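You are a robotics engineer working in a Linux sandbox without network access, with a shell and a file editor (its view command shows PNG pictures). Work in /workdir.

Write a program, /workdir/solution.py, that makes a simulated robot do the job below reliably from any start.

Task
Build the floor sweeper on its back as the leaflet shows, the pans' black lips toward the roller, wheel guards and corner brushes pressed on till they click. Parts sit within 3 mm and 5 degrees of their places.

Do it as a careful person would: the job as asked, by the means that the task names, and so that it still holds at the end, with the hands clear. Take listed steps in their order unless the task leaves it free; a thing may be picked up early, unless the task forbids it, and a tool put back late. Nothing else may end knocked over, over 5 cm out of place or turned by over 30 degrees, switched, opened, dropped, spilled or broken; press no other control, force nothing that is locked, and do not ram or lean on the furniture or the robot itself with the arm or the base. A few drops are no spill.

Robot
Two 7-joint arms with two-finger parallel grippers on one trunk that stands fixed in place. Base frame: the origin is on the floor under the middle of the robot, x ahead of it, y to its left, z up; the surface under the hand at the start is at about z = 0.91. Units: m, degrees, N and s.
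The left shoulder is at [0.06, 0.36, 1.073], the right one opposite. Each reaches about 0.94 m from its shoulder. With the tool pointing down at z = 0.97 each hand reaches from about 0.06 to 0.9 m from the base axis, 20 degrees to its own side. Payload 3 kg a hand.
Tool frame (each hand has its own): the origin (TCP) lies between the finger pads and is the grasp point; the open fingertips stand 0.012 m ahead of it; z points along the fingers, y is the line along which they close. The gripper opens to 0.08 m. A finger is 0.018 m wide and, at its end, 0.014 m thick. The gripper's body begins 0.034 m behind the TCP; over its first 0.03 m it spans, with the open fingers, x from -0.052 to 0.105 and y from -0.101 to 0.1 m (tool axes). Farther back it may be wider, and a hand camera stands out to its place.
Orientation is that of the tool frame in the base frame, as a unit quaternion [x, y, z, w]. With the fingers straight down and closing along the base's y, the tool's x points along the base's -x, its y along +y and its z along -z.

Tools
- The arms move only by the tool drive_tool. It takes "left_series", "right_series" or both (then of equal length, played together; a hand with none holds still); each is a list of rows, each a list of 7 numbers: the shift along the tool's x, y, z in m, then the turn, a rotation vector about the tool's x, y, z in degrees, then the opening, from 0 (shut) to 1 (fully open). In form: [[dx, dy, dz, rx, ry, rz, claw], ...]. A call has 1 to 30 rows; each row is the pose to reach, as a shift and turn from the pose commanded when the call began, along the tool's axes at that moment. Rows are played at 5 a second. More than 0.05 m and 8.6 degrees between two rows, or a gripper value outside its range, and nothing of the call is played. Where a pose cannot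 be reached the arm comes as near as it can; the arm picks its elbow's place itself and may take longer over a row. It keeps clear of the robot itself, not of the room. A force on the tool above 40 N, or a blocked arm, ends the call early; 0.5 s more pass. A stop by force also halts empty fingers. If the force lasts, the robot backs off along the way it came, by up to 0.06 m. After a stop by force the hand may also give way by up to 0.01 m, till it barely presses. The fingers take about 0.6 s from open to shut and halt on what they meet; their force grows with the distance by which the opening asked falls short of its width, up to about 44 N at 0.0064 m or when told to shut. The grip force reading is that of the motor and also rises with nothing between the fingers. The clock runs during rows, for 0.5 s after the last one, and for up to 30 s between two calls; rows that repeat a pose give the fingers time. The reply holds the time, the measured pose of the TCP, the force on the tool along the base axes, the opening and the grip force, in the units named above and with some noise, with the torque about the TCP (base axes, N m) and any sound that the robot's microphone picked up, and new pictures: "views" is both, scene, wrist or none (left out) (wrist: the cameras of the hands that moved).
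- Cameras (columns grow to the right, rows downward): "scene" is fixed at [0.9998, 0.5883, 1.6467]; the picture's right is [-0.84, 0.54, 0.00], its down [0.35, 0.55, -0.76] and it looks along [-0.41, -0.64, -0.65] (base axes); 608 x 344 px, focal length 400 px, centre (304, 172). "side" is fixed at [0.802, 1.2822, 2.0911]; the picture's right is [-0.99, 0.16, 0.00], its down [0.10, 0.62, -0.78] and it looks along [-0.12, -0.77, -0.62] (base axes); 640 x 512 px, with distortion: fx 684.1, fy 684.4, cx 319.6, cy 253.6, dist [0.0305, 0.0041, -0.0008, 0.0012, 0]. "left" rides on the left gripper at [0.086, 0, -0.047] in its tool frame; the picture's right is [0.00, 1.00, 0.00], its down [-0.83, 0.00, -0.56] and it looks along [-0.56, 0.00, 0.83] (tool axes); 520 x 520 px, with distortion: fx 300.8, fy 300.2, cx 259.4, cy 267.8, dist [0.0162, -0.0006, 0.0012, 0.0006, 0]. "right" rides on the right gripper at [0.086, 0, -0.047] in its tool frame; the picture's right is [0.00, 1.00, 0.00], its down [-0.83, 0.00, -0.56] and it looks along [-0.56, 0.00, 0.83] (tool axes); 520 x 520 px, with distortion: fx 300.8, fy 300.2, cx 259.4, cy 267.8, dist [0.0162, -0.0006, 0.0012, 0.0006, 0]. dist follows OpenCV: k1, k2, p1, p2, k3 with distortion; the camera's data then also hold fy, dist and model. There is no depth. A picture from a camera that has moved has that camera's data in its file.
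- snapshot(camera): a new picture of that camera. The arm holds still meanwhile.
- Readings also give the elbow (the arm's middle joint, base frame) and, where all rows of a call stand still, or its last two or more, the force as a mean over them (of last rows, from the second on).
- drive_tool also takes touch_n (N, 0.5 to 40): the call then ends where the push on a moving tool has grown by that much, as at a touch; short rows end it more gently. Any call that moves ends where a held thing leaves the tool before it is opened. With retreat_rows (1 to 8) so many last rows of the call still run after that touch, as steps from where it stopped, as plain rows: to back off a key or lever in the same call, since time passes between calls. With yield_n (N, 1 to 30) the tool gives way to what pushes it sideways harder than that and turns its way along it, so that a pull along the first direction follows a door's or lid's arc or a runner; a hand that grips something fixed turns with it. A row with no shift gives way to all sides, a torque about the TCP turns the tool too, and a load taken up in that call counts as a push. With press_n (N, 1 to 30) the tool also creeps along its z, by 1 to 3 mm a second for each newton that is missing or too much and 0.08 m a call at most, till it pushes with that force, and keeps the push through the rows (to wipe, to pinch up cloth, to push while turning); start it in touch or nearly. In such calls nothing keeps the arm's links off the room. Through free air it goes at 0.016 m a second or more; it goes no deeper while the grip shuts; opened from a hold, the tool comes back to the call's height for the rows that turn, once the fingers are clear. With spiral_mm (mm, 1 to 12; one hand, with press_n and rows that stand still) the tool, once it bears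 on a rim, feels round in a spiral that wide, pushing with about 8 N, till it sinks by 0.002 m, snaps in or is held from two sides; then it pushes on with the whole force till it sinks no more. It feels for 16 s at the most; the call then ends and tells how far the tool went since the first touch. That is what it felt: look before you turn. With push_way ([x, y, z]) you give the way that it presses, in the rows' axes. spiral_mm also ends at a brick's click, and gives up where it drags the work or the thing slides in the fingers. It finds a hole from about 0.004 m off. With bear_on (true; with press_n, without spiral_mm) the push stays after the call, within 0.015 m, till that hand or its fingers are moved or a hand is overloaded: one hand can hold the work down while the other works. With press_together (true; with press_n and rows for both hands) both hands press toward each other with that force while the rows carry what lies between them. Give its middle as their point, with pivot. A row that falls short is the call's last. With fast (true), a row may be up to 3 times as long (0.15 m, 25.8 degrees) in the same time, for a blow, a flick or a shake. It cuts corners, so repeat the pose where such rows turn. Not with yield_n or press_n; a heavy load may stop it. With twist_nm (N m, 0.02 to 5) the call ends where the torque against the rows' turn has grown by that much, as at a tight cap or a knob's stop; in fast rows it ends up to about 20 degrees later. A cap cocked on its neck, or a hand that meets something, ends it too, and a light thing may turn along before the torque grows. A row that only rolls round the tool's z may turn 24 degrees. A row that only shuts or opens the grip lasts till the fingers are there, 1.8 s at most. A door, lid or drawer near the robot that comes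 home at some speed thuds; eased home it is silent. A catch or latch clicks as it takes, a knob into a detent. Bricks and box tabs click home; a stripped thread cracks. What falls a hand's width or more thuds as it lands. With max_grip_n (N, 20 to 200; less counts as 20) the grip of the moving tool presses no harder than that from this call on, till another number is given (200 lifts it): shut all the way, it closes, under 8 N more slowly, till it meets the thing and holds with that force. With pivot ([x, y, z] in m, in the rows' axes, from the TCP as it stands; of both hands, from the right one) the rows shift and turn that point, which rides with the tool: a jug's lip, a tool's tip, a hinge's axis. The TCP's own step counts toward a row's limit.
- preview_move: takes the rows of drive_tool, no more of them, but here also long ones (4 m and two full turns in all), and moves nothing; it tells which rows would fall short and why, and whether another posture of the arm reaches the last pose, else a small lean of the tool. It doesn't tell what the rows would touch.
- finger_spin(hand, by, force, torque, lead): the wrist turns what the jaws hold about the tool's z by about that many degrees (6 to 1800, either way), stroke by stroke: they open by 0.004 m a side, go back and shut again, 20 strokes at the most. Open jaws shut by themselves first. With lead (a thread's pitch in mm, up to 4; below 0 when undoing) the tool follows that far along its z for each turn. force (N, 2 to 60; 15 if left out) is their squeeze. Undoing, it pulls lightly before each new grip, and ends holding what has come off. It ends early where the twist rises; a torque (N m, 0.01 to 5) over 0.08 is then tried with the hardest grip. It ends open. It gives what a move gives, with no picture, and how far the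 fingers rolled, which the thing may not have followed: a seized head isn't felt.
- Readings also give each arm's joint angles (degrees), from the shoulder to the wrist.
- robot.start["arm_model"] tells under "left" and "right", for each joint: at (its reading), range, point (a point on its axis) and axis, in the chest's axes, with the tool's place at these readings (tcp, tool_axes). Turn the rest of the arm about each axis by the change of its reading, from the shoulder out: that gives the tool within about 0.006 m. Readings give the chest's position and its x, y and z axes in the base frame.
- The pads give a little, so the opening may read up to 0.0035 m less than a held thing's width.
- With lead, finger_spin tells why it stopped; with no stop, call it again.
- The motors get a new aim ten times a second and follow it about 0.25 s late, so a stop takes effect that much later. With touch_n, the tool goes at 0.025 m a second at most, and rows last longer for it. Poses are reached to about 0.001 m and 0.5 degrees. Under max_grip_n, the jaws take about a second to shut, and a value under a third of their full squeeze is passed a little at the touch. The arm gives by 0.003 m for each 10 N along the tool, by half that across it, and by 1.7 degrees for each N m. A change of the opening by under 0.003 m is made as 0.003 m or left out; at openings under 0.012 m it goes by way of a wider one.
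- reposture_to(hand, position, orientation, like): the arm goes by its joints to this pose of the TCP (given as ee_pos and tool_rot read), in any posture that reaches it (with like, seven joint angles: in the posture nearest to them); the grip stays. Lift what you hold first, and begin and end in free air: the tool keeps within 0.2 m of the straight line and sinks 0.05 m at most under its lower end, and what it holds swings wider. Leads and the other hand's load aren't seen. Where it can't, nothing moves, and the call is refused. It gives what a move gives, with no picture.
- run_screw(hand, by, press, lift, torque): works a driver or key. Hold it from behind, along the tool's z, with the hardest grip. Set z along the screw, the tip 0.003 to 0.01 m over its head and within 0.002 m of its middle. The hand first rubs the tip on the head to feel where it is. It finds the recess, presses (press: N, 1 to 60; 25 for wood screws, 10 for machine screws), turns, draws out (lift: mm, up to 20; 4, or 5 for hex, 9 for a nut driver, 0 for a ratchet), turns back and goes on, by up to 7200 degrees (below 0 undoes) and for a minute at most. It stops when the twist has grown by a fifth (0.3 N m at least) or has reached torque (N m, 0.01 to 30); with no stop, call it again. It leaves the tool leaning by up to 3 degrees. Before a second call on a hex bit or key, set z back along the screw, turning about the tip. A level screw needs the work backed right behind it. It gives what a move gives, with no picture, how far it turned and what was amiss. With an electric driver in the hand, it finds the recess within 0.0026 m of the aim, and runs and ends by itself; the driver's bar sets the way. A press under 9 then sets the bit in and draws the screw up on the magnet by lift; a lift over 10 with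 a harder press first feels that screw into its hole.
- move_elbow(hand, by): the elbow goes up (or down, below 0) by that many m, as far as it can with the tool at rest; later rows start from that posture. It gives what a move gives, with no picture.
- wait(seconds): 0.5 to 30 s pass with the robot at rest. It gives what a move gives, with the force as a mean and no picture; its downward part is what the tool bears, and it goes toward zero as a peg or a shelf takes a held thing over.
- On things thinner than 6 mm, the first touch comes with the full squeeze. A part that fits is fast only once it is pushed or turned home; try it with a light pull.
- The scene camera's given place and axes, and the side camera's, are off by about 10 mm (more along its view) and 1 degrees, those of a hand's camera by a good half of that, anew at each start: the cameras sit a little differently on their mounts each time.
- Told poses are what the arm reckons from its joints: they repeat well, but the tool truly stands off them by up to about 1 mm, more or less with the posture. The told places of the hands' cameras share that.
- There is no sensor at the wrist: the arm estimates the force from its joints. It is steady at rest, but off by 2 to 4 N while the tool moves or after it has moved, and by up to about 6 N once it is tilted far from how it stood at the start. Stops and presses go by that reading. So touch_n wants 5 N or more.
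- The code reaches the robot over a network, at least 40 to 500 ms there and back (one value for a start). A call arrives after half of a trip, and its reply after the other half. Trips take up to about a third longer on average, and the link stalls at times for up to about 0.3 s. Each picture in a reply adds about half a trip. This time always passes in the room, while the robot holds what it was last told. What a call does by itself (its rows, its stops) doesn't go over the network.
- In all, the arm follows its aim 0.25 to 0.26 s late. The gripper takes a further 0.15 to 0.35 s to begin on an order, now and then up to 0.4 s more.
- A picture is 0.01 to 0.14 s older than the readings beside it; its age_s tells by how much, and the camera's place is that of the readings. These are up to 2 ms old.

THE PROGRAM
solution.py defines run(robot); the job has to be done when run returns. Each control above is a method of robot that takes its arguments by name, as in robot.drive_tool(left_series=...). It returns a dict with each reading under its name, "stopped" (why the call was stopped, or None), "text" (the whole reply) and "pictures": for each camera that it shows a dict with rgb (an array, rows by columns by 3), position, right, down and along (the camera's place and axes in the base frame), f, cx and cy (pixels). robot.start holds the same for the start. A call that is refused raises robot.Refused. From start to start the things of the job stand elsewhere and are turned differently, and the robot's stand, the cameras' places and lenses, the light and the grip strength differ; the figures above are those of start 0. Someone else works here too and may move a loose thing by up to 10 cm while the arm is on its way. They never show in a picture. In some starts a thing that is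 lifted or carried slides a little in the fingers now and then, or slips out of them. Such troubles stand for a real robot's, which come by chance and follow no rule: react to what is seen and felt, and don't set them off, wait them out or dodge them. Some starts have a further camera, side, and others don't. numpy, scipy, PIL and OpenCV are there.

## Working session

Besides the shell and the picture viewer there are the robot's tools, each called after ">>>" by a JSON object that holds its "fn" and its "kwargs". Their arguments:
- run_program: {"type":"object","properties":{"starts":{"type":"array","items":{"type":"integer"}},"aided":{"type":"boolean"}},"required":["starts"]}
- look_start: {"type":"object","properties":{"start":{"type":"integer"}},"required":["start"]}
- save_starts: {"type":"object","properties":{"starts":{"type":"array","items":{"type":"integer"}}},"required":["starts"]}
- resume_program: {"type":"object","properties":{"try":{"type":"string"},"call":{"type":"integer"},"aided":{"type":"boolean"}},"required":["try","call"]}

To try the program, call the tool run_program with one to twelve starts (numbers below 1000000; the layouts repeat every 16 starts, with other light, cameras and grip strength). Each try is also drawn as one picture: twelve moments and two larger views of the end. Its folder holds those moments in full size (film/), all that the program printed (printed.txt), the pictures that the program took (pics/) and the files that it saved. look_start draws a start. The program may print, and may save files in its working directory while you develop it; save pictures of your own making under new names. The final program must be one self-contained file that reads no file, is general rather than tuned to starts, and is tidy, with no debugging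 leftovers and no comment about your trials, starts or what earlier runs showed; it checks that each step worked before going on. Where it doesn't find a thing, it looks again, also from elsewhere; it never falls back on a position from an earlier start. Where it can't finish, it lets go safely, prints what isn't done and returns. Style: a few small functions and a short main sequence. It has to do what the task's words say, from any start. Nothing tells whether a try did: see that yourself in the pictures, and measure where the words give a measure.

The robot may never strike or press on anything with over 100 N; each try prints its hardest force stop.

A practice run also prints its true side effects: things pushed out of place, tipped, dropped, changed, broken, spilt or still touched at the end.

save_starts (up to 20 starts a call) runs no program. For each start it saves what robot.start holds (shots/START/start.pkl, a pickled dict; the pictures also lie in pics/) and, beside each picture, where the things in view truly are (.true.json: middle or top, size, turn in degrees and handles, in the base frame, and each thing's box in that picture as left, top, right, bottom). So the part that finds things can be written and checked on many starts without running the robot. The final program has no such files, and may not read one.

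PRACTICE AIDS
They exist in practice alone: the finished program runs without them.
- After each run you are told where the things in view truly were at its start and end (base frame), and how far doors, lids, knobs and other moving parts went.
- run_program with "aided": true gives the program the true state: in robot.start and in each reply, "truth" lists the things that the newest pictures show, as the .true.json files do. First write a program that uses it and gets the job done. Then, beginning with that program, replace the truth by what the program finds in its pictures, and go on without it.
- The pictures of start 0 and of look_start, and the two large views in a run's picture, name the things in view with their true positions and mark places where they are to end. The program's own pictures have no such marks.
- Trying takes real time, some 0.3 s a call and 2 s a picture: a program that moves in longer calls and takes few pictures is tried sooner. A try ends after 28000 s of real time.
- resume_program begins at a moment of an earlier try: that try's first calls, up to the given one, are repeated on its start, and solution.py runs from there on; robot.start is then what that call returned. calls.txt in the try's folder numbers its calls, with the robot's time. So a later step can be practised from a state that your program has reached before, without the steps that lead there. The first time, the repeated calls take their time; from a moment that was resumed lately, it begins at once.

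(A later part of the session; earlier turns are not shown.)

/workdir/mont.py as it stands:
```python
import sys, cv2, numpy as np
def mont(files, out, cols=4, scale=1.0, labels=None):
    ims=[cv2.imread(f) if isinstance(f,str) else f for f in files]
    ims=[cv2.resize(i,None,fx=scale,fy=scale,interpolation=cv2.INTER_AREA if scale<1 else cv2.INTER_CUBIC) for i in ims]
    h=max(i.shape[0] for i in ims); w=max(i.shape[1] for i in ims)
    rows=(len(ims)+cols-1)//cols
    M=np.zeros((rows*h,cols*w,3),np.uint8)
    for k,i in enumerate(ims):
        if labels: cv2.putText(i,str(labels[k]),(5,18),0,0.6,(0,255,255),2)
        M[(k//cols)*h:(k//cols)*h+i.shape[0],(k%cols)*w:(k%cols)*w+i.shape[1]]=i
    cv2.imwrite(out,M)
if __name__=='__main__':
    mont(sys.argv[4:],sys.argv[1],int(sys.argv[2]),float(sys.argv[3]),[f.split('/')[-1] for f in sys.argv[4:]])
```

```bash
cd /workdir && ls && cat build.sh && cat src/a_geom.py src/b_vision.py
```

```text
__pycache__
ba0.py
build.sh
cal.py
d005.npy
dev.py
lib0.py
mont.py
pics
runs
shots
solution.py
src
start0
tl.py
v
x
x005.npy
#!/bin/bash
# build.sh [extra files]: joins the modules into solution.py
cd /workdir; cat src/[a-y]_*.py "$@" > solution.py; python3 -m py_compile solution.py; wc -l solution.py
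"""Builds the floor sweeper: comb, roller, pans, wheels, wheel guards and corner brushes.

Poses are 4 x 4 matrices in the base frame. Shapes are written in mm, all else is in m.
Parts are found by their colours and then measured by fitting their shapes to the edges
that a hand camera sees: on the counter, again in the fingers, and at last in their places.
"""
import itertools
from collections import namedtuple
from dataclasses import dataclass

import cv2
import numpy as np
from scipy.optimize import least_squares
from scipy.spatial import ConvexHull
from scipy.spatial.transform import Rotation

MM = 0.001
COUNTER_Z = 0.91


# ---------------------------------------------------------------- poses

def shift(x=0.0, y=0.0, z=0.0):
    pose = np.eye(4)
    pose[:3, 3] = x, y, z
    return pose


def turn(x=0.0, y=0.0, z=0.0):
    """The turn by a rotation vector in degrees."""
    pose = np.eye(4)
    pose[:3, :3] = cv2.Rodrigues(np.radians([x, y, z]))[0]
    return pose


def from_steps(steps):
    """The pose for a shift in m and a rotation vector in degrees."""
    return shift(*steps[:3]) @ turn(*steps[3:])


def to_steps(pose):
    return np.r_[pose[:3, 3], Rotation.from_matrix(pose[:3, :3]).as_rotvec(degrees=True)]


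def inverse(pose):
    return np.linalg.inv(pose)


def moved(pose, points):
    return np.asarray(points) @ pose[:3, :3].T + pose[:3, 3]


def at(pose):
    return pose[:3, 3]


def heading(vector):
    return np.degrees(np.arctan2(vector[1], vector[0]))


def apart(a, b):
    return np.linalg.norm(at(a) - at(b))


def unit(vectors):
    return vectors / np.maximum(np.linalg.norm(vectors, axis=-1, keepdims=True), 1e-12)


def ramp(values, low, high):
    return np.clip((values - low) / (high - low), 0, 1)


# ---------------------------------------------------------------- shapes

class Solid:
    """A convex piece of one material, with points along its edges."""

    def __init__(self, corners_mm, material):
        self.material = material
        self.corners = np.array(corners_mm, float) * MM
        hull = ConvexHull(self.corners)
        self.planes = np.unique(hull.equations.round(6), axis=0)
        self.middle = self.corners.mean(0)
        self.radius = np.linalg.norm(self.corners - self.middle, axis=1).max()
        self.edges = np.vstack([self._edge_points(hull, a, b) for a in range(len(hull.simplices))
                                for b in hull.neighbors[a] if a < b
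                                and hull.equations[a, :3] @ hull.equations[b, :3] < 0.9999])

    def _edge_points(self, hull, a, b):
        """Rows of: point, direction of the edge, and the normals of its two faces."""
        start, end = self.corners[np.intersect1d(hull.simplices[a], hull.simplices[b])]
        count = int(np.clip(np.linalg.norm(end - start) / (2.5 * MM), 1, 40))
        points = start + np.outer((np.arange(count) + 0.5) / count, end - start)
        rest = np.r_[unit(end - start), hull.equations[a, :3], hull.equations[b, :3]]
        return np.c_[points, np.tile(rest, (count, 1))]

    def entry(self, eye, rays):
        """How far along each unit ray the solid begins; infinite where the ray misses it."""
        reach = np.full(len(rays), np.inf)
        way = self.middle - eye
        near = way @ way - (rays @ way) ** 2 < self.radius ** 2
        if near.any():
            slope = rays[near] @ self.planes[:, :3].T
            meet = -(self.planes[:, :3] @ eye + self.planes[:, 3]) / np.where(slope == 0, 1e-12, slope)
            first = np.where(slope < 0, meet, -np.inf).max(1)
            last = np.where(slope >= 0, meet, np.inf).min(1)
            reach[near] = np.where((first < last) & (first > 0), first, np.inf)
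        return reach

    def distance(self, points):
        """The distance of points from the solid, rather too small than too great."""
        return (points @ self.planes[:, :3].T + self.planes[:, 3]).max(-1)


def box(x, y, z, material):
    """A box; a single number for a side stands for that far either way."""
    spans = [(-span, span) if np.isscalar(span) else span for span in (x, y, z)]
    return Solid(list(itertools.product(*spans)), material)


def lathe(axis, rings, material, middle=(0, 0, 0), sides=32):
    """A round piece about the axis 0, 1 or 2, from rings of (place along it, radius)."""
    angles = np.linspace(0, 2 * np.pi, sides, endpoint=False)
    corners = [(radius * np.cos(a), radius * np.sin(a), place) for place, radius in rings for a in angles]
    return Solid(np.roll(corners, axis + 1, axis=1) + middle, material)


def mirrored(solids, axis):
    """The solids, and their mirror images across the axis."""
    flip = np.where(np.arange(3) == axis, -1, 1)
    return solids + [Solid(solid.corners / MM * flip, solid.material) for solid in solids]


def pin(x, y, foot):
    return [lathe(2, [(foot, 4), (foot + 8, 4), (foot + 9, 3)], "pin", (x, y, 0), 16)]


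def housing_shape():
    quarter = [box((86, 90), (4.5, 53.5), (28, 40), "red"), box((86, 90), (62.5, 88), (28, 40), "red"),
               box((121, 125), (62.5, 88), (28, 40), "red"), box((62, 86), (7, 9.5), (4, 9), "red"),
               box((93, 117), (92, 115), (25, 33), "red"),
               lathe(2, [(25, 12), (33, 12)], "red", (105, 115, 0), 24), *pin(105, 115, 33)]
    side = [box((86, 90), 88, (4, 28), "red"), box((121, 125), 88, (4, 28), "red"),
            box((121, 125), 53.5, (28, 40), "red"), box((95.5, 121), 10, (4, 40), "red"), *pin(105.5, 0, 40)]
    end = [box(125, (88, 92), (4, 40), "red"), box(86, (27.5, 30.5), (4, 13), "red"),
           box(115, (92, 96), (15, 25), "plain")]
    return [box(125, 92, (0, 4), "red"), *mirrored(mirrored(quarter, 1) + side, 0), *mirrored(end, 1)]


def guard_shape():
    ends = [box((83, 92), 10, (0, 4), "black")]
    return [*mirrored([box(92, (10, 23.5), (0, 4), "black")], 1), *mirrored(ends, 0),
            box(33, 10, (0, 4), "black"), box(16, 15, (4, 14), "black")]


def pan_shape():
    return [box(85, 28, (34, 36), "grey"), box(83, (26, 28), (0, 34), "grey"), box(83, (-24, 26), (0, 2), "plain"),
            *mirrored([box((83, 85), 28, (0, 34), "grey")], 0),
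            box(22, 3.5, (36, 48), "grey"), box(78.5, (-29, -21.5), (35, 36.2), "black")]


def wheel_shape():
    return [lathe(1, [(-7, 22.5), (-5.5, 24), (5.5, 24), (7, 22.5)], "tyre"),
            lathe(1, [(-7.1, 18), (7.1, 18)], "hub"),
            lathe(1, [(-14.5, 5), (-12.5, 7), (12.5, 7), (14.5, 5)], "hub", sides=16),
            lathe(1, [(-19, 4), (19, 4)], "pin", sides=16)]


def roller_shape():
    return [lathe(0, [(-78, 21), (78, 21)], "black"), lathe(0, [(-80, 12), (80, 12)], "plain", sides=16),
            lathe(0, [(-94.5, 4), (94.5, 4)], "steel", sides=16)]


SHAPES = {
    "housing": housing_shape(),
    "comb": [box(85, 6, (0, 4), "yellow"), box(83.5, 6, (4, 9), "yellow")],
    "roller": roller_shape(),
    "cradle": [box(98, 26, (0, 5), "wood"), *mirrored([box((85, 91), 16, (5, 27), "wood"),
               *mirrored([box((85, 91), (4.5, 16), (27, 34), "wood")], 1)], 0)],
    "pan": pan_shape(),
    "wheel": wheel_shape(),
    "rack": [box(145, 26, (0, 5), "wood"), *mirrored([box(140, (15.5, 21.5), (5, 28), "wood"), *mirrored(
        [box((42.5, 109.5), (15.5, 21.5), (28, 35), "wood"), box((118.5, 140), (15.5, 21.5), (28, 35), "wood")], 0),
        box(33.5, (15.5, 21.5), (28, 35), "wood")], 1)],
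    "guard": guard_shape(),
    "brush": [lathe(2, [(0, 12.5), (12, 12.5)], "blue"), lathe(2, [(12, 11), (24, 17)], "bristle")],
}


# ---------------------------------------------------------------- pictures

# Mixes of red, green and blue that are higher on a material than beside it.
SIGNATURES = {"red": (1, -1, 0), "yellow": (0, 1, -1), "blue": (-1, 0, 1), "wood": (1, 0, -1),
              "black": (-0.33, -0.33, -0.33), "bristle": (-0.2, -0.2, -0.6)}
# The same for one material in front of another.
PAIR_SIGNATURES = {("pin", "red"): (-1, 1, 0), ("tyre", "red"): (-1, 1, 0), ("hub", "red"): (-1, 1, 0),
                   ("steel", "red"): (-1, 1, 0), ("grey", "red"): (-1, 1, 0), ("black", "red"): (-1, 0.3, 0),
                   ("tyre", "wood"): (-1, 0, 1), ("pin", "wood"): (-1, 0, 1), ("steel", "wood"): (-1, 0, 1),
                   ("hub", "tyre"): (1, 0, -0.5), ("tyre", "hub"): (-1, 0, 0.5), ("bristle", "blue"): (1, 0, -1),
                   ("grey", "black"): (0.33, 0.33, 0.33), ("tyre", "black"): (0.33, 0.33, 0.33)}
UNSURE = {"grey", "tyre", "hub", "steel"}

Fit = namedtuple("Fit", "pose score seen spread")


def camera_pose(picture):
    pose = shift(*picture["position"])
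    pose[:3, :3] = Rotation.from_matrix(np.column_stack([picture[k] for k in ("right", "down", "along")])).as_matrix()
    return pose


def balanced(rgb):
    """The picture, scaled so that the counter is a neutral grey of about 1."""
    image = rgb.astype(np.float32)
    pixels = image[::4, ::4].reshape(-1, 3)
    pixels = pixels[(np.ptp(pixels, axis=1) < 0.3 * pixels.max(1)) & (pixels.max(1) < 250)]
    bright = pixels[pixels.sum(1) >= np.percentile(pixels.sum(1), 70)]
    return image / np.median(bright, axis=0)


class View:
    """A picture with its camera. For a hand camera, tool is the hand's pose and blind what hides things."""

    def __init__(self, picture, camera, tool=None, blind=()):
        self.camera, self.tool, self.blind = camera, tool, list(blind)
        self.focal = np.array([picture["f"], picture.get("fy", picture["f"])])
        self.centre = np.array([picture["cx"], picture["cy"]])
        self.dist = np.array(picture.get("dist", np.zeros(5)))
        self.image = cv2.GaussianBlur(balanced(picture["rgb"]), (0, 0), 0.8)
        self.size = np.array(self.image.shape[1::-1])
        self.clues = {}

    def project(self, points):
        """The pixels of points, and which of them lie in the picture."""
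        local = moved(inverse(self.camera), points)
        x, y = np.moveaxis(np.clip(local[..., :2] / np.maximum(local[..., 2:], 0.005), -3, 3), -1, 0)
        k1, k2, p1, p2, k3 = self.dist
        rr = x * x + y * y
        bulge = 1 + rr * (k1 + rr * (k2 + rr * k3))
        pixels = self.centre + self.focal * np.stack([x * bulge + 2 * p1 * x * y + p2 * (rr + 2 * x * x),
                                                      y * bulge + 2 * p2 * x * y + p1 * (rr + 2 * y * y)], -1)
        return pixels, (local[..., 2] > 0.01) & (rr < 3) & ((pixels > 5) & (pixels < self.size - 6)).all(-1)


def sample(image, pixels):
    return cv2.remap(image, pixels.astype(np.float32), None, cv2.INTER_LINEAR, borderMode=cv2.BORDER_REPLICATE)


def first_hits(eye, points, things):
    """For rays from the eye through points: the distance and the material of what they meet first."""
    reach, material = np.full(len(points), np.inf), np.full(len(points), "", object)
    for solids, pose in things:
        local_eye, rays = moved(inverse(pose), eye), unit(points - eye) @ pose[:3, :3]
        for solid in solids:
            entry = solid.entry(local_eye, rays)
            material[entry < reach] = solid.material
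            reach = np.minimum(reach, entry)
    return reach, material


def signature(front, behind):
    """The colour mix that falls across an edge, then 1 if it may as well rise; None if there is no edge."""
    if (front, behind) in PAIR_SIGNATURES:
        return (*PAIR_SIGNATURES[front, behind], 0)
    if front in SIGNATURES and front != behind:
        return (*SIGNATURES[front], 0)
    if front in UNSURE:
        return 0.33, 0.33, 0.33, 1
    return None


def outline(view, solids, pose, others):
    """The edges of a shape that the view should show: points, outward ways (own frame) and signatures."""
    edges = np.vstack([solid.edges for solid in solids])
    front = np.repeat([solid.material for solid in solids], [len(solid.edges) for solid in solids])
    points, along, normal_a, normal_b = np.split(edges, 4, axis=1)
    sight = points - moved(inverse(pose), at(view.camera))
    faces_a, faces_b = (normal_a * sight).sum(1) < 0, (normal_b * sight).sum(1) < 0
    crease = faces_a & faces_b & (((normal_a * normal_b).sum(1) < 0.1) & (front == "grey"))
    keep = ((faces_a != faces_b) | crease) & view.project(moved(pose, points))[1]
    points, sight, front, crease = points[keep], sight[keep], front[keep], crease[keep]
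    outward = unit(np.cross(along[keep], sight))
    outward *= np.sign((outward * (normal_a + normal_b)[keep]).sum(1))[:, None]
    distance = np.linalg.norm(sight, axis=1)
    beside = points + outward * (1.5 * distance / view.focal[0])[:, None]
    reach, material = first_hits(at(view.camera), moved(pose, np.r_[points, beside]),
                                 [(solids, pose), *others, *view.blind])
    (reach_on, reach_beside), behind = np.split(reach, 2), material[len(points):]
    signatures = [signature(a, b) for a, b in zip(front, behind)]
    flush = (front == behind) & ~crease & (reach_beside < distance + 3 * MM)
    keep = (reach_on > distance - 0.7 * MM) & (reach_beside > distance - 4 * MM) & (behind != "finger") & ~flush
    keep &= np.array([s is not None for s in signatures], bool)
    return points[keep], outward[keep], np.array([s for s, k in zip(signatures, keep) if k]).reshape(-1, 4)


def find_edges(view, points, outward, signatures, window):
    """Looks across each expected edge: the pixel found, the way across it, and how clear it is."""
    pixels = view.project(points)[0]
    ray = unit(points - at(view.camera))
    along = unit(view.project(points + np.cross(outward, ray) * 0.1 * MM)[0] - pixels)
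    across = along[:, ::-1] * [1, -1]
    across *= np.sign((across * (view.project(points + outward * 0.1 * MM)[0] - pixels)).sum(1))[:, None]
    steps = np.arange(-window - 2, window + 3)
    line = pixels[:, None] + steps[None, :, None] * across[:, None]
    colours = sum(sample(view.image, line + k * along[:, None]) for k in (-1.5, 0, 1.5)) / 3
    profile = (colours * signatures[:, None, :3]).sum(2)
    fall = profile[:, :-2] - profile[:, 2:]
    fall = np.where(signatures[:, 3:] > 0, abs(fall), fall)
    clarity = fall / (colours.mean(2)[:, 1:-1] + 0.15)
    peak = (fall[:, 1:-1] >= fall[:, :-2]) & (fall[:, 1:-1] > fall[:, 2:])
    merit = peak * np.sqrt(np.clip(clarity[:, 1:-1], 0, 0.4)) * np.exp(-(steps[2:-2] / (window + 1)) ** 2)
    rows, best = np.arange(len(points)), merit.argmax(1) + 1
    before, top, after = fall[rows, best - 1], fall[rows, best], fall[rows, best + 1]
    offset = steps[best + 1] + np.clip(0.5 * (before - after) / np.minimum(before - 2 * top + after, -1e-6), -1, 1)
    return pixels + offset[:, None] * across, across, ramp(clarity[rows, best], 0.02, 0.08) * (merit.max(1) > 0)


def fit(view, solids, guess, doubt, others=(), windows=(12, 8, 5, 3, 2)):
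    """Fits a shape to the view's edges. Doubt is the guess's, in mm and degrees along its own axes."""
    pose, doubt = guess, np.r_[np.array(doubt[:3]) * MM, doubt[3:]]
    for window in windows:
        points, outward, signatures = outline(view, solids, pose, others)
        if len(points) < 8:
            return Fit(guess, 0.0, 0, doubt)
        found, across, clarity = find_edges(view, moved(pose, points), outward @ pose[:3, :3].T, signatures, window)
        for scale in (window, window / 2, window / 4, window / 4):
            relative = inverse(view.camera) @ pose
            local = moved(relative, points)
            miss = ((found - view.project(moved(pose, points))[0]) * across).sum(1)
            pull = np.c_[across, -(across * local[:, :2]).sum(1) / local[:, 2]] * view.focal[0] / local[:, 2:]
            pull = pull @ relative[:3, :3]
            slopes = np.c_[pull, np.radians(np.cross(points, pull))]
            weight = clarity / (1 + (miss / scale) ** 2) ** 2 / (1 + scale)
            normal = slopes.T @ (slopes * weight[:, None]) + np.diag(doubt ** -2)
            back = to_steps(inverse(pose) @ guess) / doubt ** 2
            pose = pose @ from_steps(np.linalg.solve(normal, slopes.T @ (weight * miss) + back))
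    score = np.mean(clarity * (abs(miss) < 1.5))
    return Fit(pose, score, len(points), np.sqrt(np.diag(np.linalg.inv(normal))))
```

```bash
cd /workdir && cat src/c_search.py src/d_arm.py x/survey.py dev.py cal.py
```

```text
# ---------------------------------------------------------------- finding things

# A mark: a clue shows at this height on these patches (x, y, length, width) and not on those; in mm.
Mark = namedtuple("Mark", "clue height on off")


def rim(length, width, gap=3, band=6):
    """Four patches round a rectangle."""
    return [*[(0, s * (width + band + 2 * gap) / 2, length, band) for s in (1, -1)],
            *[(s * (length + band + 2 * gap) / 2, 0, band, width) for s in (1, -1)]]


def corners_of(x, y, length, width):
    return [(a * x, b * y, length, width) for a in (1, -1) for b in (1, -1)]


MARKS = {
    "housing": [Mark("red", 30, [(0, 0, 250, 184)], rim(250, 184, 8, 25)),
                Mark("red", 33, corners_of(105, 112, 22, 26), corners_of(60, 120, 40, 20) + corners_of(150, 80, 24, 40))],
    "comb": [Mark("yellow", 6, [(0, 0, 168, 10)], rim(170, 12, 4, 8))],
    "roller": [Mark("dark", 30, [(0, 0, 156, 38)], rim(160, 50, 8, 10))],
    "rack": [Mark("wood", 25, [(0, 19, 280, 8), (0, -19, 280, 8)], rim(290, 56, 10, 10))],
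    "guard": [Mark("dark", 3, [(0, 17, 180, 10), (0, -17, 180, 10), (0, 0, 60, 24)], rim(184, 47)),
              Mark("dark", 3, [(0, 0, 60, 44), (88, 0, 6, 44), (-88, 0, 6, 44)], [(58, 0, 42, 14), (-58, 0, 42, 14)])],
    "pan": [Mark("dark", 36, [(0, -25, 156, 6)], [(0, -10, 160, 18)]),
            Mark("dark", 36, [(0, -25, 156, 6)], [(0, 12, 160, 26), (84, -25, 6, 6), (-84, -25, 6, 6)]),
            Mark("neutral", 36, [(0, 3, 166, 46)], [])],
    "brush": [Mark("blue", 6, [(0, 0, 26, 26)], rim(34, 34, 4, 6)), Mark("tuft", 22, [(0, 0, 26, 26)], rim(40, 40, 4, 6))],
}


def clues_in(view):
    """Maps from 0 to 1 of the colours that give parts away, and of where nothing hides the counter."""
    if not view.clues:
        red, green, blue = cv2.split(view.image)
        total = red + green + blue + 0.1
        warm = np.minimum(red - blue, green - blue) / total
        light = cv2.blur(cv2.dilate(cv2.blur(total, (5, 5)), np.ones((61, 61), np.uint8)), (61, 61))
        grey = 1 - ramp(np.ptp(view.image, axis=2) / (total + 0.3), 0.07, 0.14)
        rough = cv2.GaussianBlur(abs(total - cv2.GaussianBlur(total, (0, 0), 2)), (0, 0), 3) / light
        clear = np.ones(total.shape, np.float32)
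        for solids, pose in view.blind:
            for solid in solids:
                hull = cv2.convexHull(view.project(moved(pose, solid.corners))[0].astype(np.int32))
                cv2.fillConvexPoly(clear, hull, 0)
        view.clues = {"red": ramp(np.minimum(red - green, red - 2 * green + blue) / total, 0.02, 0.08),
                      "yellow": ramp(warm, 0.15, 0.23),
                      "wood": ramp(warm, 0.035, 0.07) * ramp((red - green) / total, 0.01, 0.04) * (warm < 0.22),
                      "blue": ramp((blue - red) / total, 0.06, 0.14),
                      "dark": (1 - ramp(total / light, 0.3, 0.55)) * grey,
                      "neutral": grey * ramp(total / light, 0.25, 0.4),
                      "tuft": ramp(1 - total / light, 0.15, 0.35) * ramp(rough, 0.004, 0.015),
                      "clear": clear}
    return view.clues


def clue_map(views, clue, points):
    """A clue at points in the room, as the mean over the views that show them; near views count more."""
    total, weights = 0.0, 1e-9
    for view in views:
        pixels, inside = view.project(points)
        weight = inside * sample(clues_in(view)["clear"], pixels) / ((points - at(view.camera)) ** 2).sum(-1) ** 2
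        total, weights = total + weight * sample(clues_in(view)[clue], pixels), weights + weight
    return (total / weights).astype(np.float32)


def stencil(patches, yaw, cell):
    """A kernel that takes the mean over turned patches."""
    half = int(max((np.hypot(abs(x) + a / 2, abs(y) + b / 2) for x, y, a, b in patches), default=0) * MM / cell) + 1
    kernel = np.zeros((2 * half + 1, 2 * half + 1), np.uint8)
    for x, y, length, width in patches:
        corners = [(x + a * length / 2, y + b * width / 2, 0) for a, b in ((1, 1), (1, -1), (-1, -1), (-1, 1))]
        pixels = moved(turn(z=yaw), corners)[:, :2] * MM / cell + half
        cv2.fillConvexPoly(kernel, (pixels * 16).round().astype(np.int32), 1, shift=4)
    return kernel.astype(np.float32) / max(kernel.sum(), 1)


def search(views, marks, frame, size, yaws, count, cell=2.5 * MM):
    """The likeliest places of a thing on the counter round a frame, best first, as (merit, pose)."""
    xs, ys = (np.arange(-half, half, cell) for half in size)
    ground = np.stack([*np.meshgrid(xs, ys), np.zeros((len(ys), len(xs)))], -1)
    maps = {key: clue_map(views, key[0], moved(frame, ground + (0, 0, key[1] * MM))) for key in {m[:2] for m in marks}}
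    merits = np.ones((len(yaws), len(ys), len(xs)), np.float32)
    for merit, yaw in zip(merits, yaws):
        for mark in marks:
            on, off = (cv2.filter2D(maps[mark[:2]], -1, stencil(patches, yaw, cell), borderType=cv2.BORDER_CONSTANT)
                       for patches in (mark.on, mark.off))
            merit *= np.maximum(on - off, 0) ** (1 / len(marks))
    found, best = [], merits.max(0)
    for _ in range(count):
        row, column = np.unravel_index(best.argmax(), best.shape)
        yaw = yaws[merits[:, row, column].argmax()]
        found.append((best[row, column], frame @ shift(xs[column], ys[row]) @ turn(z=yaw)))
        cv2.circle(best, (int(column), int(row)), int(0.025 / cell), 0, -1)
    return found


# ---------------------------------------------------------------- arms

DOWN = turn(y=180)
OPEN = 0.08


def fingers(width, margin=0.0):
    """The two fingers at an opening, in the tool's frame."""
    inner = width / MM / 2
    rings = [(12 + margin, 9 + margin, 14 + margin), (-8, 10 + margin, 17 + margin), (-36, 12 + margin, 29 + margin)]
    finger = Solid([(x, y, z) for z, half, thick in rings for x in (-half, half)
                    for y in (inner - margin, inner + thick)], "finger")
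    return mirrored([finger], 1)


def lean_and_yaw(pose):
    """A tool's turn as a lean from straight down (a rotation vector) and a yaw, 0 with the camera toward -x."""
    axis = np.cross([0, 0, -1], pose[:3, 2])
    lean = unit(axis) * np.degrees(np.arctan2(np.linalg.norm(axis), -pose[2, 2]))
    return lean, heading((turn(*-lean) @ pose @ DOWN)[:3, 0])


def stance(point, yaw, lean=(0, 0, 0)):
    return shift(*point) @ turn(*lean) @ turn(z=yaw) @ DOWN


class Arm:
    def __init__(self, robot, side):
        self.robot, self.side = robot, side
        self.outward = 1 if side == "left" else -1
        self.shoulder = np.add(robot.start["chest position"], robot.start["arm_model"][side]["point"][1])
        self.read(robot.start)
        self.opening = OPEN
        self.told_mount = inverse(self.pose) @ camera_pose(robot.start["pictures"][side])
        self.mount = self.told_mount

    def read(self, reply):
        self.pose = shift(*reply[self.side + "_ee_pos"])
        self.pose[:3, :3] = Rotation.from_quat(reply[self.side + "_tool_rot"]).as_matrix()
        self.width = reply[self.side + "_width"]
        self.reply = reply

    def wrist(self, pose):
        """Where the wrist's middle is at a pose, and how far its last joint is from the middle of its range."""
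        hub = moved(pose, (0, 0, -0.207))
        way = unit(((hub - self.shoulder) @ pose[:3, :3]) * (1, 1, 0))
        twist = (heading(-way) - 180 + 45 * self.outward) % 360 - 180
        return hub - 0.088 * pose[:3, :3] @ way, twist

    def reaches(self, pose):
        wrist, twist = self.wrist(pose)
        return 0.235 < np.linalg.norm(wrist - self.shoulder) < 0.712 and abs(twist) < 154

    def between(self, start, goal, pace):
        """Poses along the straight way to the goal, turning the way that the last joint allows."""
        (lean_a, yaw_a), (lean_b, yaw_b) = lean_and_yaw(start), lean_and_yaw(goal)
        swing = heading(at(goal) - self.shoulder) - heading(at(start) - self.shoulder)
        rough = self.wrist(goal)[1] - self.wrist(start)[1] + swing
        spin = rough + (yaw_b - yaw_a - rough + 180) % 360 - 180
        count = int(max(apart(start, goal) / pace, (abs(spin) + np.linalg.norm(lean_b - lean_a)) / 7.5)) + 1
        return [stance(at(start) + k * (at(goal) - at(start)), yaw_a + k * spin, lean_a + k * (lean_b - lean_a))
                for k in np.arange(1, count + 1) / count]

    def play(self, poses, **options):
        """Drives through poses, a row for each. Returns why it was stopped, or None."""
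        for first in range(0, len(poses), 22):
            origin = inverse(self.pose)
            rows = [[*to_steps(origin @ pose).tolist(), self.opening / OPEN] for pose in poses[first:first + 22]]
            self.read(self.robot.drive_tool(**{self.side + "_series": rows}, **options))
            if self.reply["stopped"]:
                break
        return self.reply["stopped"]

    def move(self, *goals, pace=0.04, **options):
        starts = [self.pose, *goals[:-1]]
        return self.play([p for a, b in zip(starts, goals) for p in self.between(a, b, pace)], **options)

    def look(self):
        picture = self.robot.snapshot(camera=self.side)["pictures"][self.side]
        tool = camera_pose(picture) @ inverse(self.told_mount)
        return View(picture, tool @ self.mount, tool, [(fingers(self.width, 2), tool)])

    def park(self):
        bearing = 70 * self.outward
        self.move(stance(self.shoulder + moved(turn(z=bearing), (0.32, 0, 0.06)), bearing))

import pickle
def viewpoint(target, yaw, pitch, height):
    pose = stance((0, 0, 0), yaw) @ turn(y=-pitch)
    eye, sight = moved(pose, (0.086, 0, -0.047)), pose[:3, :3] @ (-0.45, 0, 0.89)
    return shift(*(target - eye - sight * (COUNTER_Z + height + eye[2] - target[2]) / sight[2] * -1)) @ pose

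def run(robot):
    arms = [Arm(robot, s) for s in ("left", "right")]
    log = []
    snap = robot.snapshot
    def look(arm, tag):
        pic = snap(camera=arm.side)["pictures"][arm.side]
        log.append(dict(side=arm.side, tag=tag, pic=pic, told=arm.told_mount, width=arm.width))
        return View(pic, camera_pose(pic))
    p = robot.start["pictures"]["scene"]
    H = search([View(p, camera_pose(p))], MARKS["housing"], shift(0.55, 0, COUNTER_Z), (0.6, 0.9), np.arange(0, 180, 5), 1, 8 * MM)[0][1]
    if H[:2, 1] @ at(H)[:2] < 0: H = H @ turn(z=180)
    def go(arm, T):
        s = arm.move(T)
        e = to_steps(inverse(T) @ arm.pose)
        print(arm.side, (e[:3] * 1000).round(1), e[3:].round(2), s, file=open("moves.txt", "a"))
        if s or apart(T, arm.pose) > 0.003: print("MOVE", arm.side, s, e.round(3))
    for arm in arms:
        go(arm, stance((*at(arm.pose)[:2], 1.09), 0))
    arms[1].park()
    for arm in arms:
        inward = heading(H[:3, 1])
        first = True
        for yaw, pitch in ((0, -15), (0, 15), (-60, -10), (-110, -10), (30, 10), (70, -25), (110, -10), (150, -10)):
            T = viewpoint(moved(H, (0, 0, 0.03)), inward + yaw, pitch, 0.175)
            if arm.reaches(T) and moved(inverse(H), at(T))[1] < 0.1:
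                go(arm, T); v = look(arm, "cal")
                if first:
                    H = search([v], MARKS["housing"], H, (0.25, 0.25), np.arange(-12, 13, 3), 1, 4 * MM)[0][1]; first = False
        for u, v in ((-0.25, -0.15), (-0.25, -0.03), (-0.22, 0.08), (-0.03, 0.1), (0.0, -0.15), (0.22, -0.13), (0.16, 0.1), (0.34, 0.12), (0.35, -0.03)):
            P = moved(H, (u, v, 0.17))
            if min(arms, key=lambda a: np.linalg.norm(a.shoulder - P)) is arm or (arm is arms[0] and np.linalg.norm(arms[1].shoulder - at(H)) > 0.85):
                for pitch in (-10, 0, 10, 20, 30):
                    T = stance(P, heading(P - arm.shoulder)) @ turn(y=-pitch)
                    if arm.reaches(T):
                        go(arm, T); look(arm, "survey"); break
        arm.park()
    pickle.dump(dict(log=log, H=H), open("log.pkl", "wb"))
    print([(l["side"][0], l["tag"][0]) for l in log])
import glob,json,pickle,cv2,numpy as np,time
from mont import mont
exec(''.join(open(f).read() for f in sorted(glob.glob('/workdir/src/[a-y]_*.py'))))
def loadpic(f):
    p=json.load(open(f[:-4]+'.json')); p['rgb']=cv2.imread(f)[...,::-1].copy(); return p
def draw(view,things,others=(),zoom=1.0,g=0.75,crop=None):
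    im=(np.clip(view.image[...,::-1]*0.8,0,1)**g*255).astype(np.uint8)
    im=cv2.resize(im,None,fx=zoom,fy=zoom,interpolation=cv2.INTER_CUBIC); allp=[]
    for s,T in things:
        pts,out,sig=outline(view,s,T,[o for o in things if o[1] is not T]+list(others))
        if not len(pts): continue
        f,a,c=find_edges(view,moved(T,pts),out@T[:3,:3].T,sig,3); px=view.project(moved(T,pts))[0]; m=abs(((f-px)*a).sum(1)); allp.append(px)
        for p,mm,cc in zip(px,m,c):
            cv2.circle(im,tuple(int(round(((q+.5)*zoom-.5)*16)) for q in p),16,(0,255,0) if mm<1.0 and cc>.5 else (0,255,255) if mm<1.5 and cc>.3 else (255,0,255),-1,cv2.LINE_AA,4)
    if crop and allp:
        c=(np.vstack(allp).mean(0)*zoom).astype(int); c=np.clip(c,crop//2,np.array(im.shape[1::-1])-crop//2); im=im[c[1]-crop//2:c[1]+crop//2,c[0]-crop//2:c[0]+crop//2]
    return np.ascontiguousarray(im)
def fmt(T):
    s=to_steps(T); return '[%.1f %.1f %.1f | %.2f %.2f %.2f]'%(*s[:3]*1000,*s[3:])
def truth(i):
    th={}
    for c in ('scene','side','left','right'):
        for f in glob.glob(f'/workdir/shots/{i%16}/pics/000_{c}.true.json'):
            for t in json.load(open(f))['things']: th[(t['name'],tuple(t['centre']))]=t
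    o={}
    for t in th.values():
        k=t['name'].split()[-1]; o.setdefault(k,[]).append(shift(*t['centre'][:2],0.91)@turn(z=t['yaw']))
    return o
from dev import *
def solve(tools,rels,mount,H,zs=1.0):
    pts=np.array([(a,b,0.04) for a in(-.1,.1) for b in (-.1,.1)])
    def res(x):
        M=mount@from_steps(x[:6]); Hh=H@from_steps(x[6:])
        return np.r_[np.concatenate([(moved(t@M@r,pts)-moved(Hh,pts)).ravel() for t,r in zip(tools,rels)])/0.001, x[8]/zs, x[:3]/0.01]
    r=least_squares(res,np.zeros(12),x_scale=[.001]*3+[.1]*3+[.001]*3+[.1]*3,loss='soft_l1'); return mount@from_steps(r.x[:6]),H@from_steps(r.x[6:]),r.fun[:-4].reshape(-1,12)
def calib(run,verbose=True,zs=0.0002):
    d=pickle.load(open(run+'/log.pkl','rb')); out={}
    for side in ('left','right'):
        L=[l for l in d['log'] if l['side']==side]
        if not L: continue
        told=L[0]['told']; mount=told; H=d['H']; C=[l for l in L if l['tag']=='cal']
        def mk(l):
            tool=camera_pose(l['pic'])@inverse(told); return View(l['pic'],tool@mount,tool,[(fingers(l['width'],2 if mount is not told else 8),tool)])
        for it in range(2):
            tools=[];rels=[];sc=[]
            for l in C:
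                v=mk(l)
                if it==0:
                    G=search([v],MARKS['housing'],H,(0.22,0.22),np.arange(-6,7,2),1,4*MM)[0][1]; f=fit(v,SHAPES['housing'],G,(10,10,10,1.5,1.5,3),windows=(20,14,10,6,3,2))
                else: f=fit(v,SHAPES['housing'],H,(3,3,3,1,1,1),windows=(4,3,2))
                sc.append(round(float(f.score),2)); tools.append(v.tool); rels.append(inverse(v.camera)@f.pose)
            H0=shift(*at(H)[:2],0.91)@turn(z=heading(H[:3,0]))
            if verbose and it: m2,H2,r=solve(tools,rels,told,H0); print('   free z',fmt(inverse(told)@m2),fmt(inverse(H0)@H2),'rms',np.sqrt((r**2).mean(1)).round(2))
            mount,H,r=solve(tools,rels,told,H0,zs)
            if verbose: print(run[-6:],side,it,sc,fmt(inverse(told)@mount),at(H).round(4),round(heading(H[:3,0]),2),np.sqrt((r**2).mean(1)).round(2))
        out[side]=dict(views=[mk(l) for l in L],H=H,mount=mount,tags=[l['tag'] for l in L])
    return out
if __name__=='__main__':
    import sys
    for r in sys.argv[1:]:
        o=calib(r); pickle.dump({s:{k:v for k,v in d.items() if k!='views'} for s,d in o.items()},open(r+'/cal.pkl','wb'))
```

```bash
cd /workdir && ls runs runs/006_start0 runs/006_start0/pics start0 start0/pics shots/0 shots/0/pics; cat shots/0/pics/000_scene.true.json | head -c 3500; cat tl.py mont.py
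```

```text
runs:
002_start4
003_start4
004_start4
005_start14
006_start0
006_start4
006_start5
006_start7

runs/006_start0:
cal.pkl
calls.txt
film
film.png
log.pkl
moves.txt
pics
printed.txt
solution.py

runs/006_start0/pics:
000_left.json
000_left.png
000_right.json
000_right.png
000_scene.json
000_scene.png
000_side.json
000_side.png
006_left.json
006_left.png
009_left.json
009_left.png
011_left.json
011_left.png
014_left.json
014_left.png
016_left.json
016_left.png
019_left.json
019_left.png
021_left.json
021_left.png
023_left.json
023_left.png
027_right.json
027_right.png
030_right.json
030_right.png
034_right.json
034_right.png
038_right.json
038_right.png
041_right.json
041_right.png
043_right.json
043_right.png
046_right.json
046_right.png
048_right.json
048_right.png
050_right.json
050_right.png
053_right.json
053_right.png
055_right.json
055_right.png

shots/0:
pics
start.pkl

shots/0/pics:
000_left.json
000_left.png
000_left.true.json
000_right.json
000_right.png
000_right.true.json
000_scene.json
000_scene.png
000_scene.true.json
000_side.json
000_side.png
000_side.true.json

start0:
pics

start0/pics:
000_left.json
000_left.png
000_right.json
000_right.png
000_scene.json
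000_scene.png
000_side.json
000_side.png
{"time_s": 0.0, "things": [{"name": "red sweeper housing", "centre": [0.655, -0.087, 0.934], "size": [0.25, 0.254, 0.049], "yaw": -135.0, "tilt": 0, "foot_top_z": [0.91, 0.959], "box": [214, 155, 333, 242]}, {"name": "yellow comb", "centre": [0.878, 0.051, 0.914], "size": [0.17, 0.012, 0.009], "yaw": -135.0, "tilt": 0, "foot_top_z": [0.91, 0.919], "box": [202, 245, 236, 313]}, {"name": "brush roller", "centre": [0.926, 0.001, 0.94], "size": [0.189, 0.042, 0.042], "yaw": -125.0, "tilt": 11, "foot_top_z": [0.916, 0.964], "box": [168, 229, 206, 303]}, {"name": "grey dust pan", "centre": [0.748, 0.162, 0.934], "size": [0.17, 0.057, 0.048], "yaw": -132.0, "tilt": 0, "foot_top_z": [0.91, 0.958], "box": [276, 243, 317, 325]}, {"name": "grey dust pan", "centre": [0.851, 0.102, 0.934], "size": [0.17, 0.057, 0.048], "yaw": -134.0, "tilt": 0, "foot_top_z": [0.91, 0.958], "box": [212, 245, 266, 328]}, {"name": "sweeper wheel", "centre": [0.317, -0.248, 0.942], "size": [0.038, 0.048, 0.048], "yaw": -135.0, "tilt": 11, "foot_top_z": [0.914, 0.97], "box": [337, 115, 352, 126]}, {"name": "sweeper wheel", "centre": [0.37, -0.302, 0.942], "size": [0.038, 0.048, 0.048], "yaw": -135.0, "tilt": 11, "foot_top_z": [0.914, 0.97], "box": [313, 112, 329, 124]}, {"name": "sweeper wheel", "centre": [0.424, -0.356, 0.942], "size": [0.038, 0.048, 0.048], "yaw": -135.0, "tilt": 11, "foot_top_z": [0.914, 0.97], "box": [290, 109, 305, 121]}, {"name": "sweeper wheel", "centre": [0.477, -0.41, 0.942], "size": [0.038, 0.048, 0.048], "yaw": -135.0, "tilt": 11, "foot_top_z": [0.914, 0.97], "box": [268, 107, 283, 118]}, {"name": "black wheel guard", "centre": [0.49, -0.173, 0.917], "size": [0.047, 0.184, 0.014], "yaw": -136.0, "tilt": 0, "foot_top_z": [0.91, 0.924], "box":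 [281, 151, 345, 170]}, {"name": "black wheel guard", "centre": [0.434, -0.24, 0.917], "size": [0.047, 0.184, 0.014], "yaw": -139.0, "tilt": 0, "foot_top_z": [0.91, 0.924], "box": [284, 134, 346, 153]}, {"name": "corner brush", "centre": [0.827, -0.151, 0.922], "size": [0.036, 0.036, 0.024], "yaw": 18.0, "tilt": 0, "foot_top_z": [0.91, 0.934], "box": [198, 200, 212, 215]}, {"name": "corner brush", "centre": [0.694, -0.296, 0.922], "size": [0.036, 0.036, 0.024], "yaw": 76.0, "tilt": 0, "foot_top_z": [0.91, 0.934], "box": [223, 153, 235, 166]}, {"name": "corner brush", "centre": [0.594, -0.341, 0.922], "size": [0.036, 0.036, 0.024], "yaw": 177.0, "tilt": 0, "foot_top_z": [0.91, 0.934], "box": [247, 135, 259, 147]}, {"name": "corner brush", "centre": [0.591, -0.504, 0.922], "size": [0.036, 0.036, 0.024], "yaw": 22.0, "tilt": 0, "foot_top_z": [0.91, 0.934], "box": [226, 111, 237, 122]}, {"name": "wheel rack", "centre": [0.397, -0.329, 0.928], "size": [0.052, 0.29, 0.036], "yaw": -135.0, "tilt": 0, "foot_top_z": [0.91, 0.946], "box": [264, 110, 354, 136]}]}import pickle,glob,json,cv2,numpy as np
from mont import mont
def loadv(run,k):
    r=pickle.load(open(f'{run}/v{k:02d}.pkl','rb')); return list(r['pictures'].values())[0]
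def bgr(p,g=0.75): return (255*(p['rgb'][...,::-1]/255.)**g).astype(np.uint8).copy()
from scipy.spatial.transform import Rotation as Rot
from scipy.optimize import least_squares
def KD(p): return np.array([[p['f'],0,p['cx']],[0,p.get('fy',p['f']),p['cy']],[0,0,1.]]), np.array(p.get('dist',np.zeros(5)),float)
def campose(p,d=np.zeros(6)):
    R=np.array([p['right'],p['down'],p['along']]).T; u,_,vt=np.linalg.svd(R); R=u@vt
    return R@Rot.from_rotvec(d[3:6]).as_matrix(), np.array(p['position'])+R@d[:3]
def rays(p,px):
    K,D=KD(p); n=cv2.undistortPoints(np.array(px,float).reshape(-1,1,2),K,D).reshape(-1,2)
    return np.c_[n,np.ones(len(n))]
def proj(p,X,d):
    R,t=campose(p,d); K,D=KD(p)
    return cv2.projectPoints((np.array(X,float).reshape(-1,3)-t)@R,np.zeros(3),np.zeros(3),K,D)[0].reshape(-1,2)
def onz(p,px,z,d):
    R,t=campose(p,d); r=rays(p,px)@R.T
    return t+r*((z-t[2])/r[:,2:3])
def tri(obs,d):
    A=np.zeros((3,3)); b=np.zeros(3)
    for p,px in obs:
        R,t=campose(p,d); r=R@rays(p,[px])[0]; r/=np.linalg.norm(r); M=np.eye(3)-np.outer(r,r); A+=M; b+=M@t
    X=np.linalg.solve(A,b)
    return X,[float(np.linalg.norm(proj(p,X,d)[0]-px).round(1)) for p,px in obs]
def siftcal(V):
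    s=cv2.SIFT_create(contrastThreshold=0.01); F=[]
    for p in V:
        g=cv2.cvtColor(p['rgb'],cv2.COLOR_RGB2GRAY); m=np.zeros_like(g); m[8:400]=255
        F.append(s.detectAndCompute(g,m))
    bf=cv2.BFMatcher(); M=[]
    def epi(i,j,a,b,d):
        Ri,ti=campose(V[i],d); Rj,tj=campose(V[j],d); A=a@Ri.T; B=b@Rj.T; t=tj-ti
        n1=np.cross(t,A); n2=np.cross(t,B)
        return 300*np.sum(n1*B,1)/np.sqrt(np.sum((n1@Rj)[:,:2]**2,1)+np.sum((n2@Ri)[:,:2]**2,1))
    for i in range(len(V)):
        for j in range(i):
            if np.linalg.norm(np.array(V[i]['position'])-V[j]['position'])<0.02: continue
            m=[x for x,y in bf.knnMatch(F[i][1],F[j][1],k=2) if x.distance<0.7*y.distance]
            if len(m)<8: continue
            a=rays(V[i],[F[i][0][x.queryIdx].pt for x in m]); b=rays(V[j],[F[j][0][x.trainIdx].pt for x in m])
            k=abs(epi(i,j,a,b,np.zeros(6)))<25
            if k.sum()>=8: M.append((i,j,a[k],b[k]))
    d=np.zeros(6)
    for sc in (4,1,0.4):
        r=least_squares(lambda d:np.concatenate([epi(*m,d) for m in M]),d,loss='cauchy',f_scale=sc,x_scale=0.01); d=r.x
    print('pairs',len(M),'n',len(r.fun),'median',np.median(abs(r.fun)),'d mm',(d[:3]*1000).round(2),'deg',np.degrees(d[3:]).round(2))
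    return d,M
def rect(p,d,O,ax,ay,xr,yr,res,grid=0.01,g=0.65):
    """picture of the plane O+x*ax+y*ay"""
    xs=np.arange(xr[0],xr[1],res); ys=np.arange(yr[1],yr[0],-res)
    X,Y=np.meshgrid(xs,ys); P=O+X[...,None]*ax+Y[...,None]*ay
    px=proj(p,P.reshape(-1,3),d).reshape(*X.shape,2).astype(np.float32)
    im=cv2.remap(bgr(p,g),px[...,0],px[...,1],cv2.INTER_CUBIC)
    if grid:
        for x in np.arange(np.ceil(xr[0]/grid)*grid,xr[1],grid):
            c=int(round((x-xr[0])/res)); cv2.putText(im,'%d'%round(x*1000),(c-8,12),0,0.38,(255,80,0),1)
            for y in np.arange(np.ceil(yr[0]/grid)*grid,yr[1],grid):
                r=int(round((yr[1]-y)/res)); cv2.drawMarker(im,(c,r),(255,160,0),0,5)
                cv2.putText(im,'%d'%round(y*1000),(0,r+4),0,0.38,(255,80,0),1)
    return im
import sys, cv2, numpy as np
def mont(files, out, cols=4, scale=1.0, labels=None):
    ims=[cv2.imread(f) if isinstance(f,str) else f for f in files]
    ims=[cv2.resize(i,None,fx=scale,fy=scale,interpolation=cv2.INTER_AREA if scale<1 else cv2.INTER_CUBIC) for i in ims]
    h=max(i.shape[0] for i in ims); w=max(i.shape[1] for i in ims)
    rows=(len(ims)+cols-1)//cols
    M=np.zeros((rows*h,cols*w,3),np.uint8)
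    for k,i in enumerate(ims):
        if labels: cv2.putText(i,str(labels[k]),(5,18),0,0.6,(0,255,255),2)
        M[(k//cols)*h:(k//cols)*h+i.shape[0],(k%cols)*w:(k%cols)*w+i.shape[1]]=i
    cv2.imwrite(out,M)
if __name__=='__main__':
    mont(sys.argv[4:],sys.argv[1],int(sys.argv[2]),float(sys.argv[3]),[f.split('/')[-1] for f in sys.argv[4:]])
```

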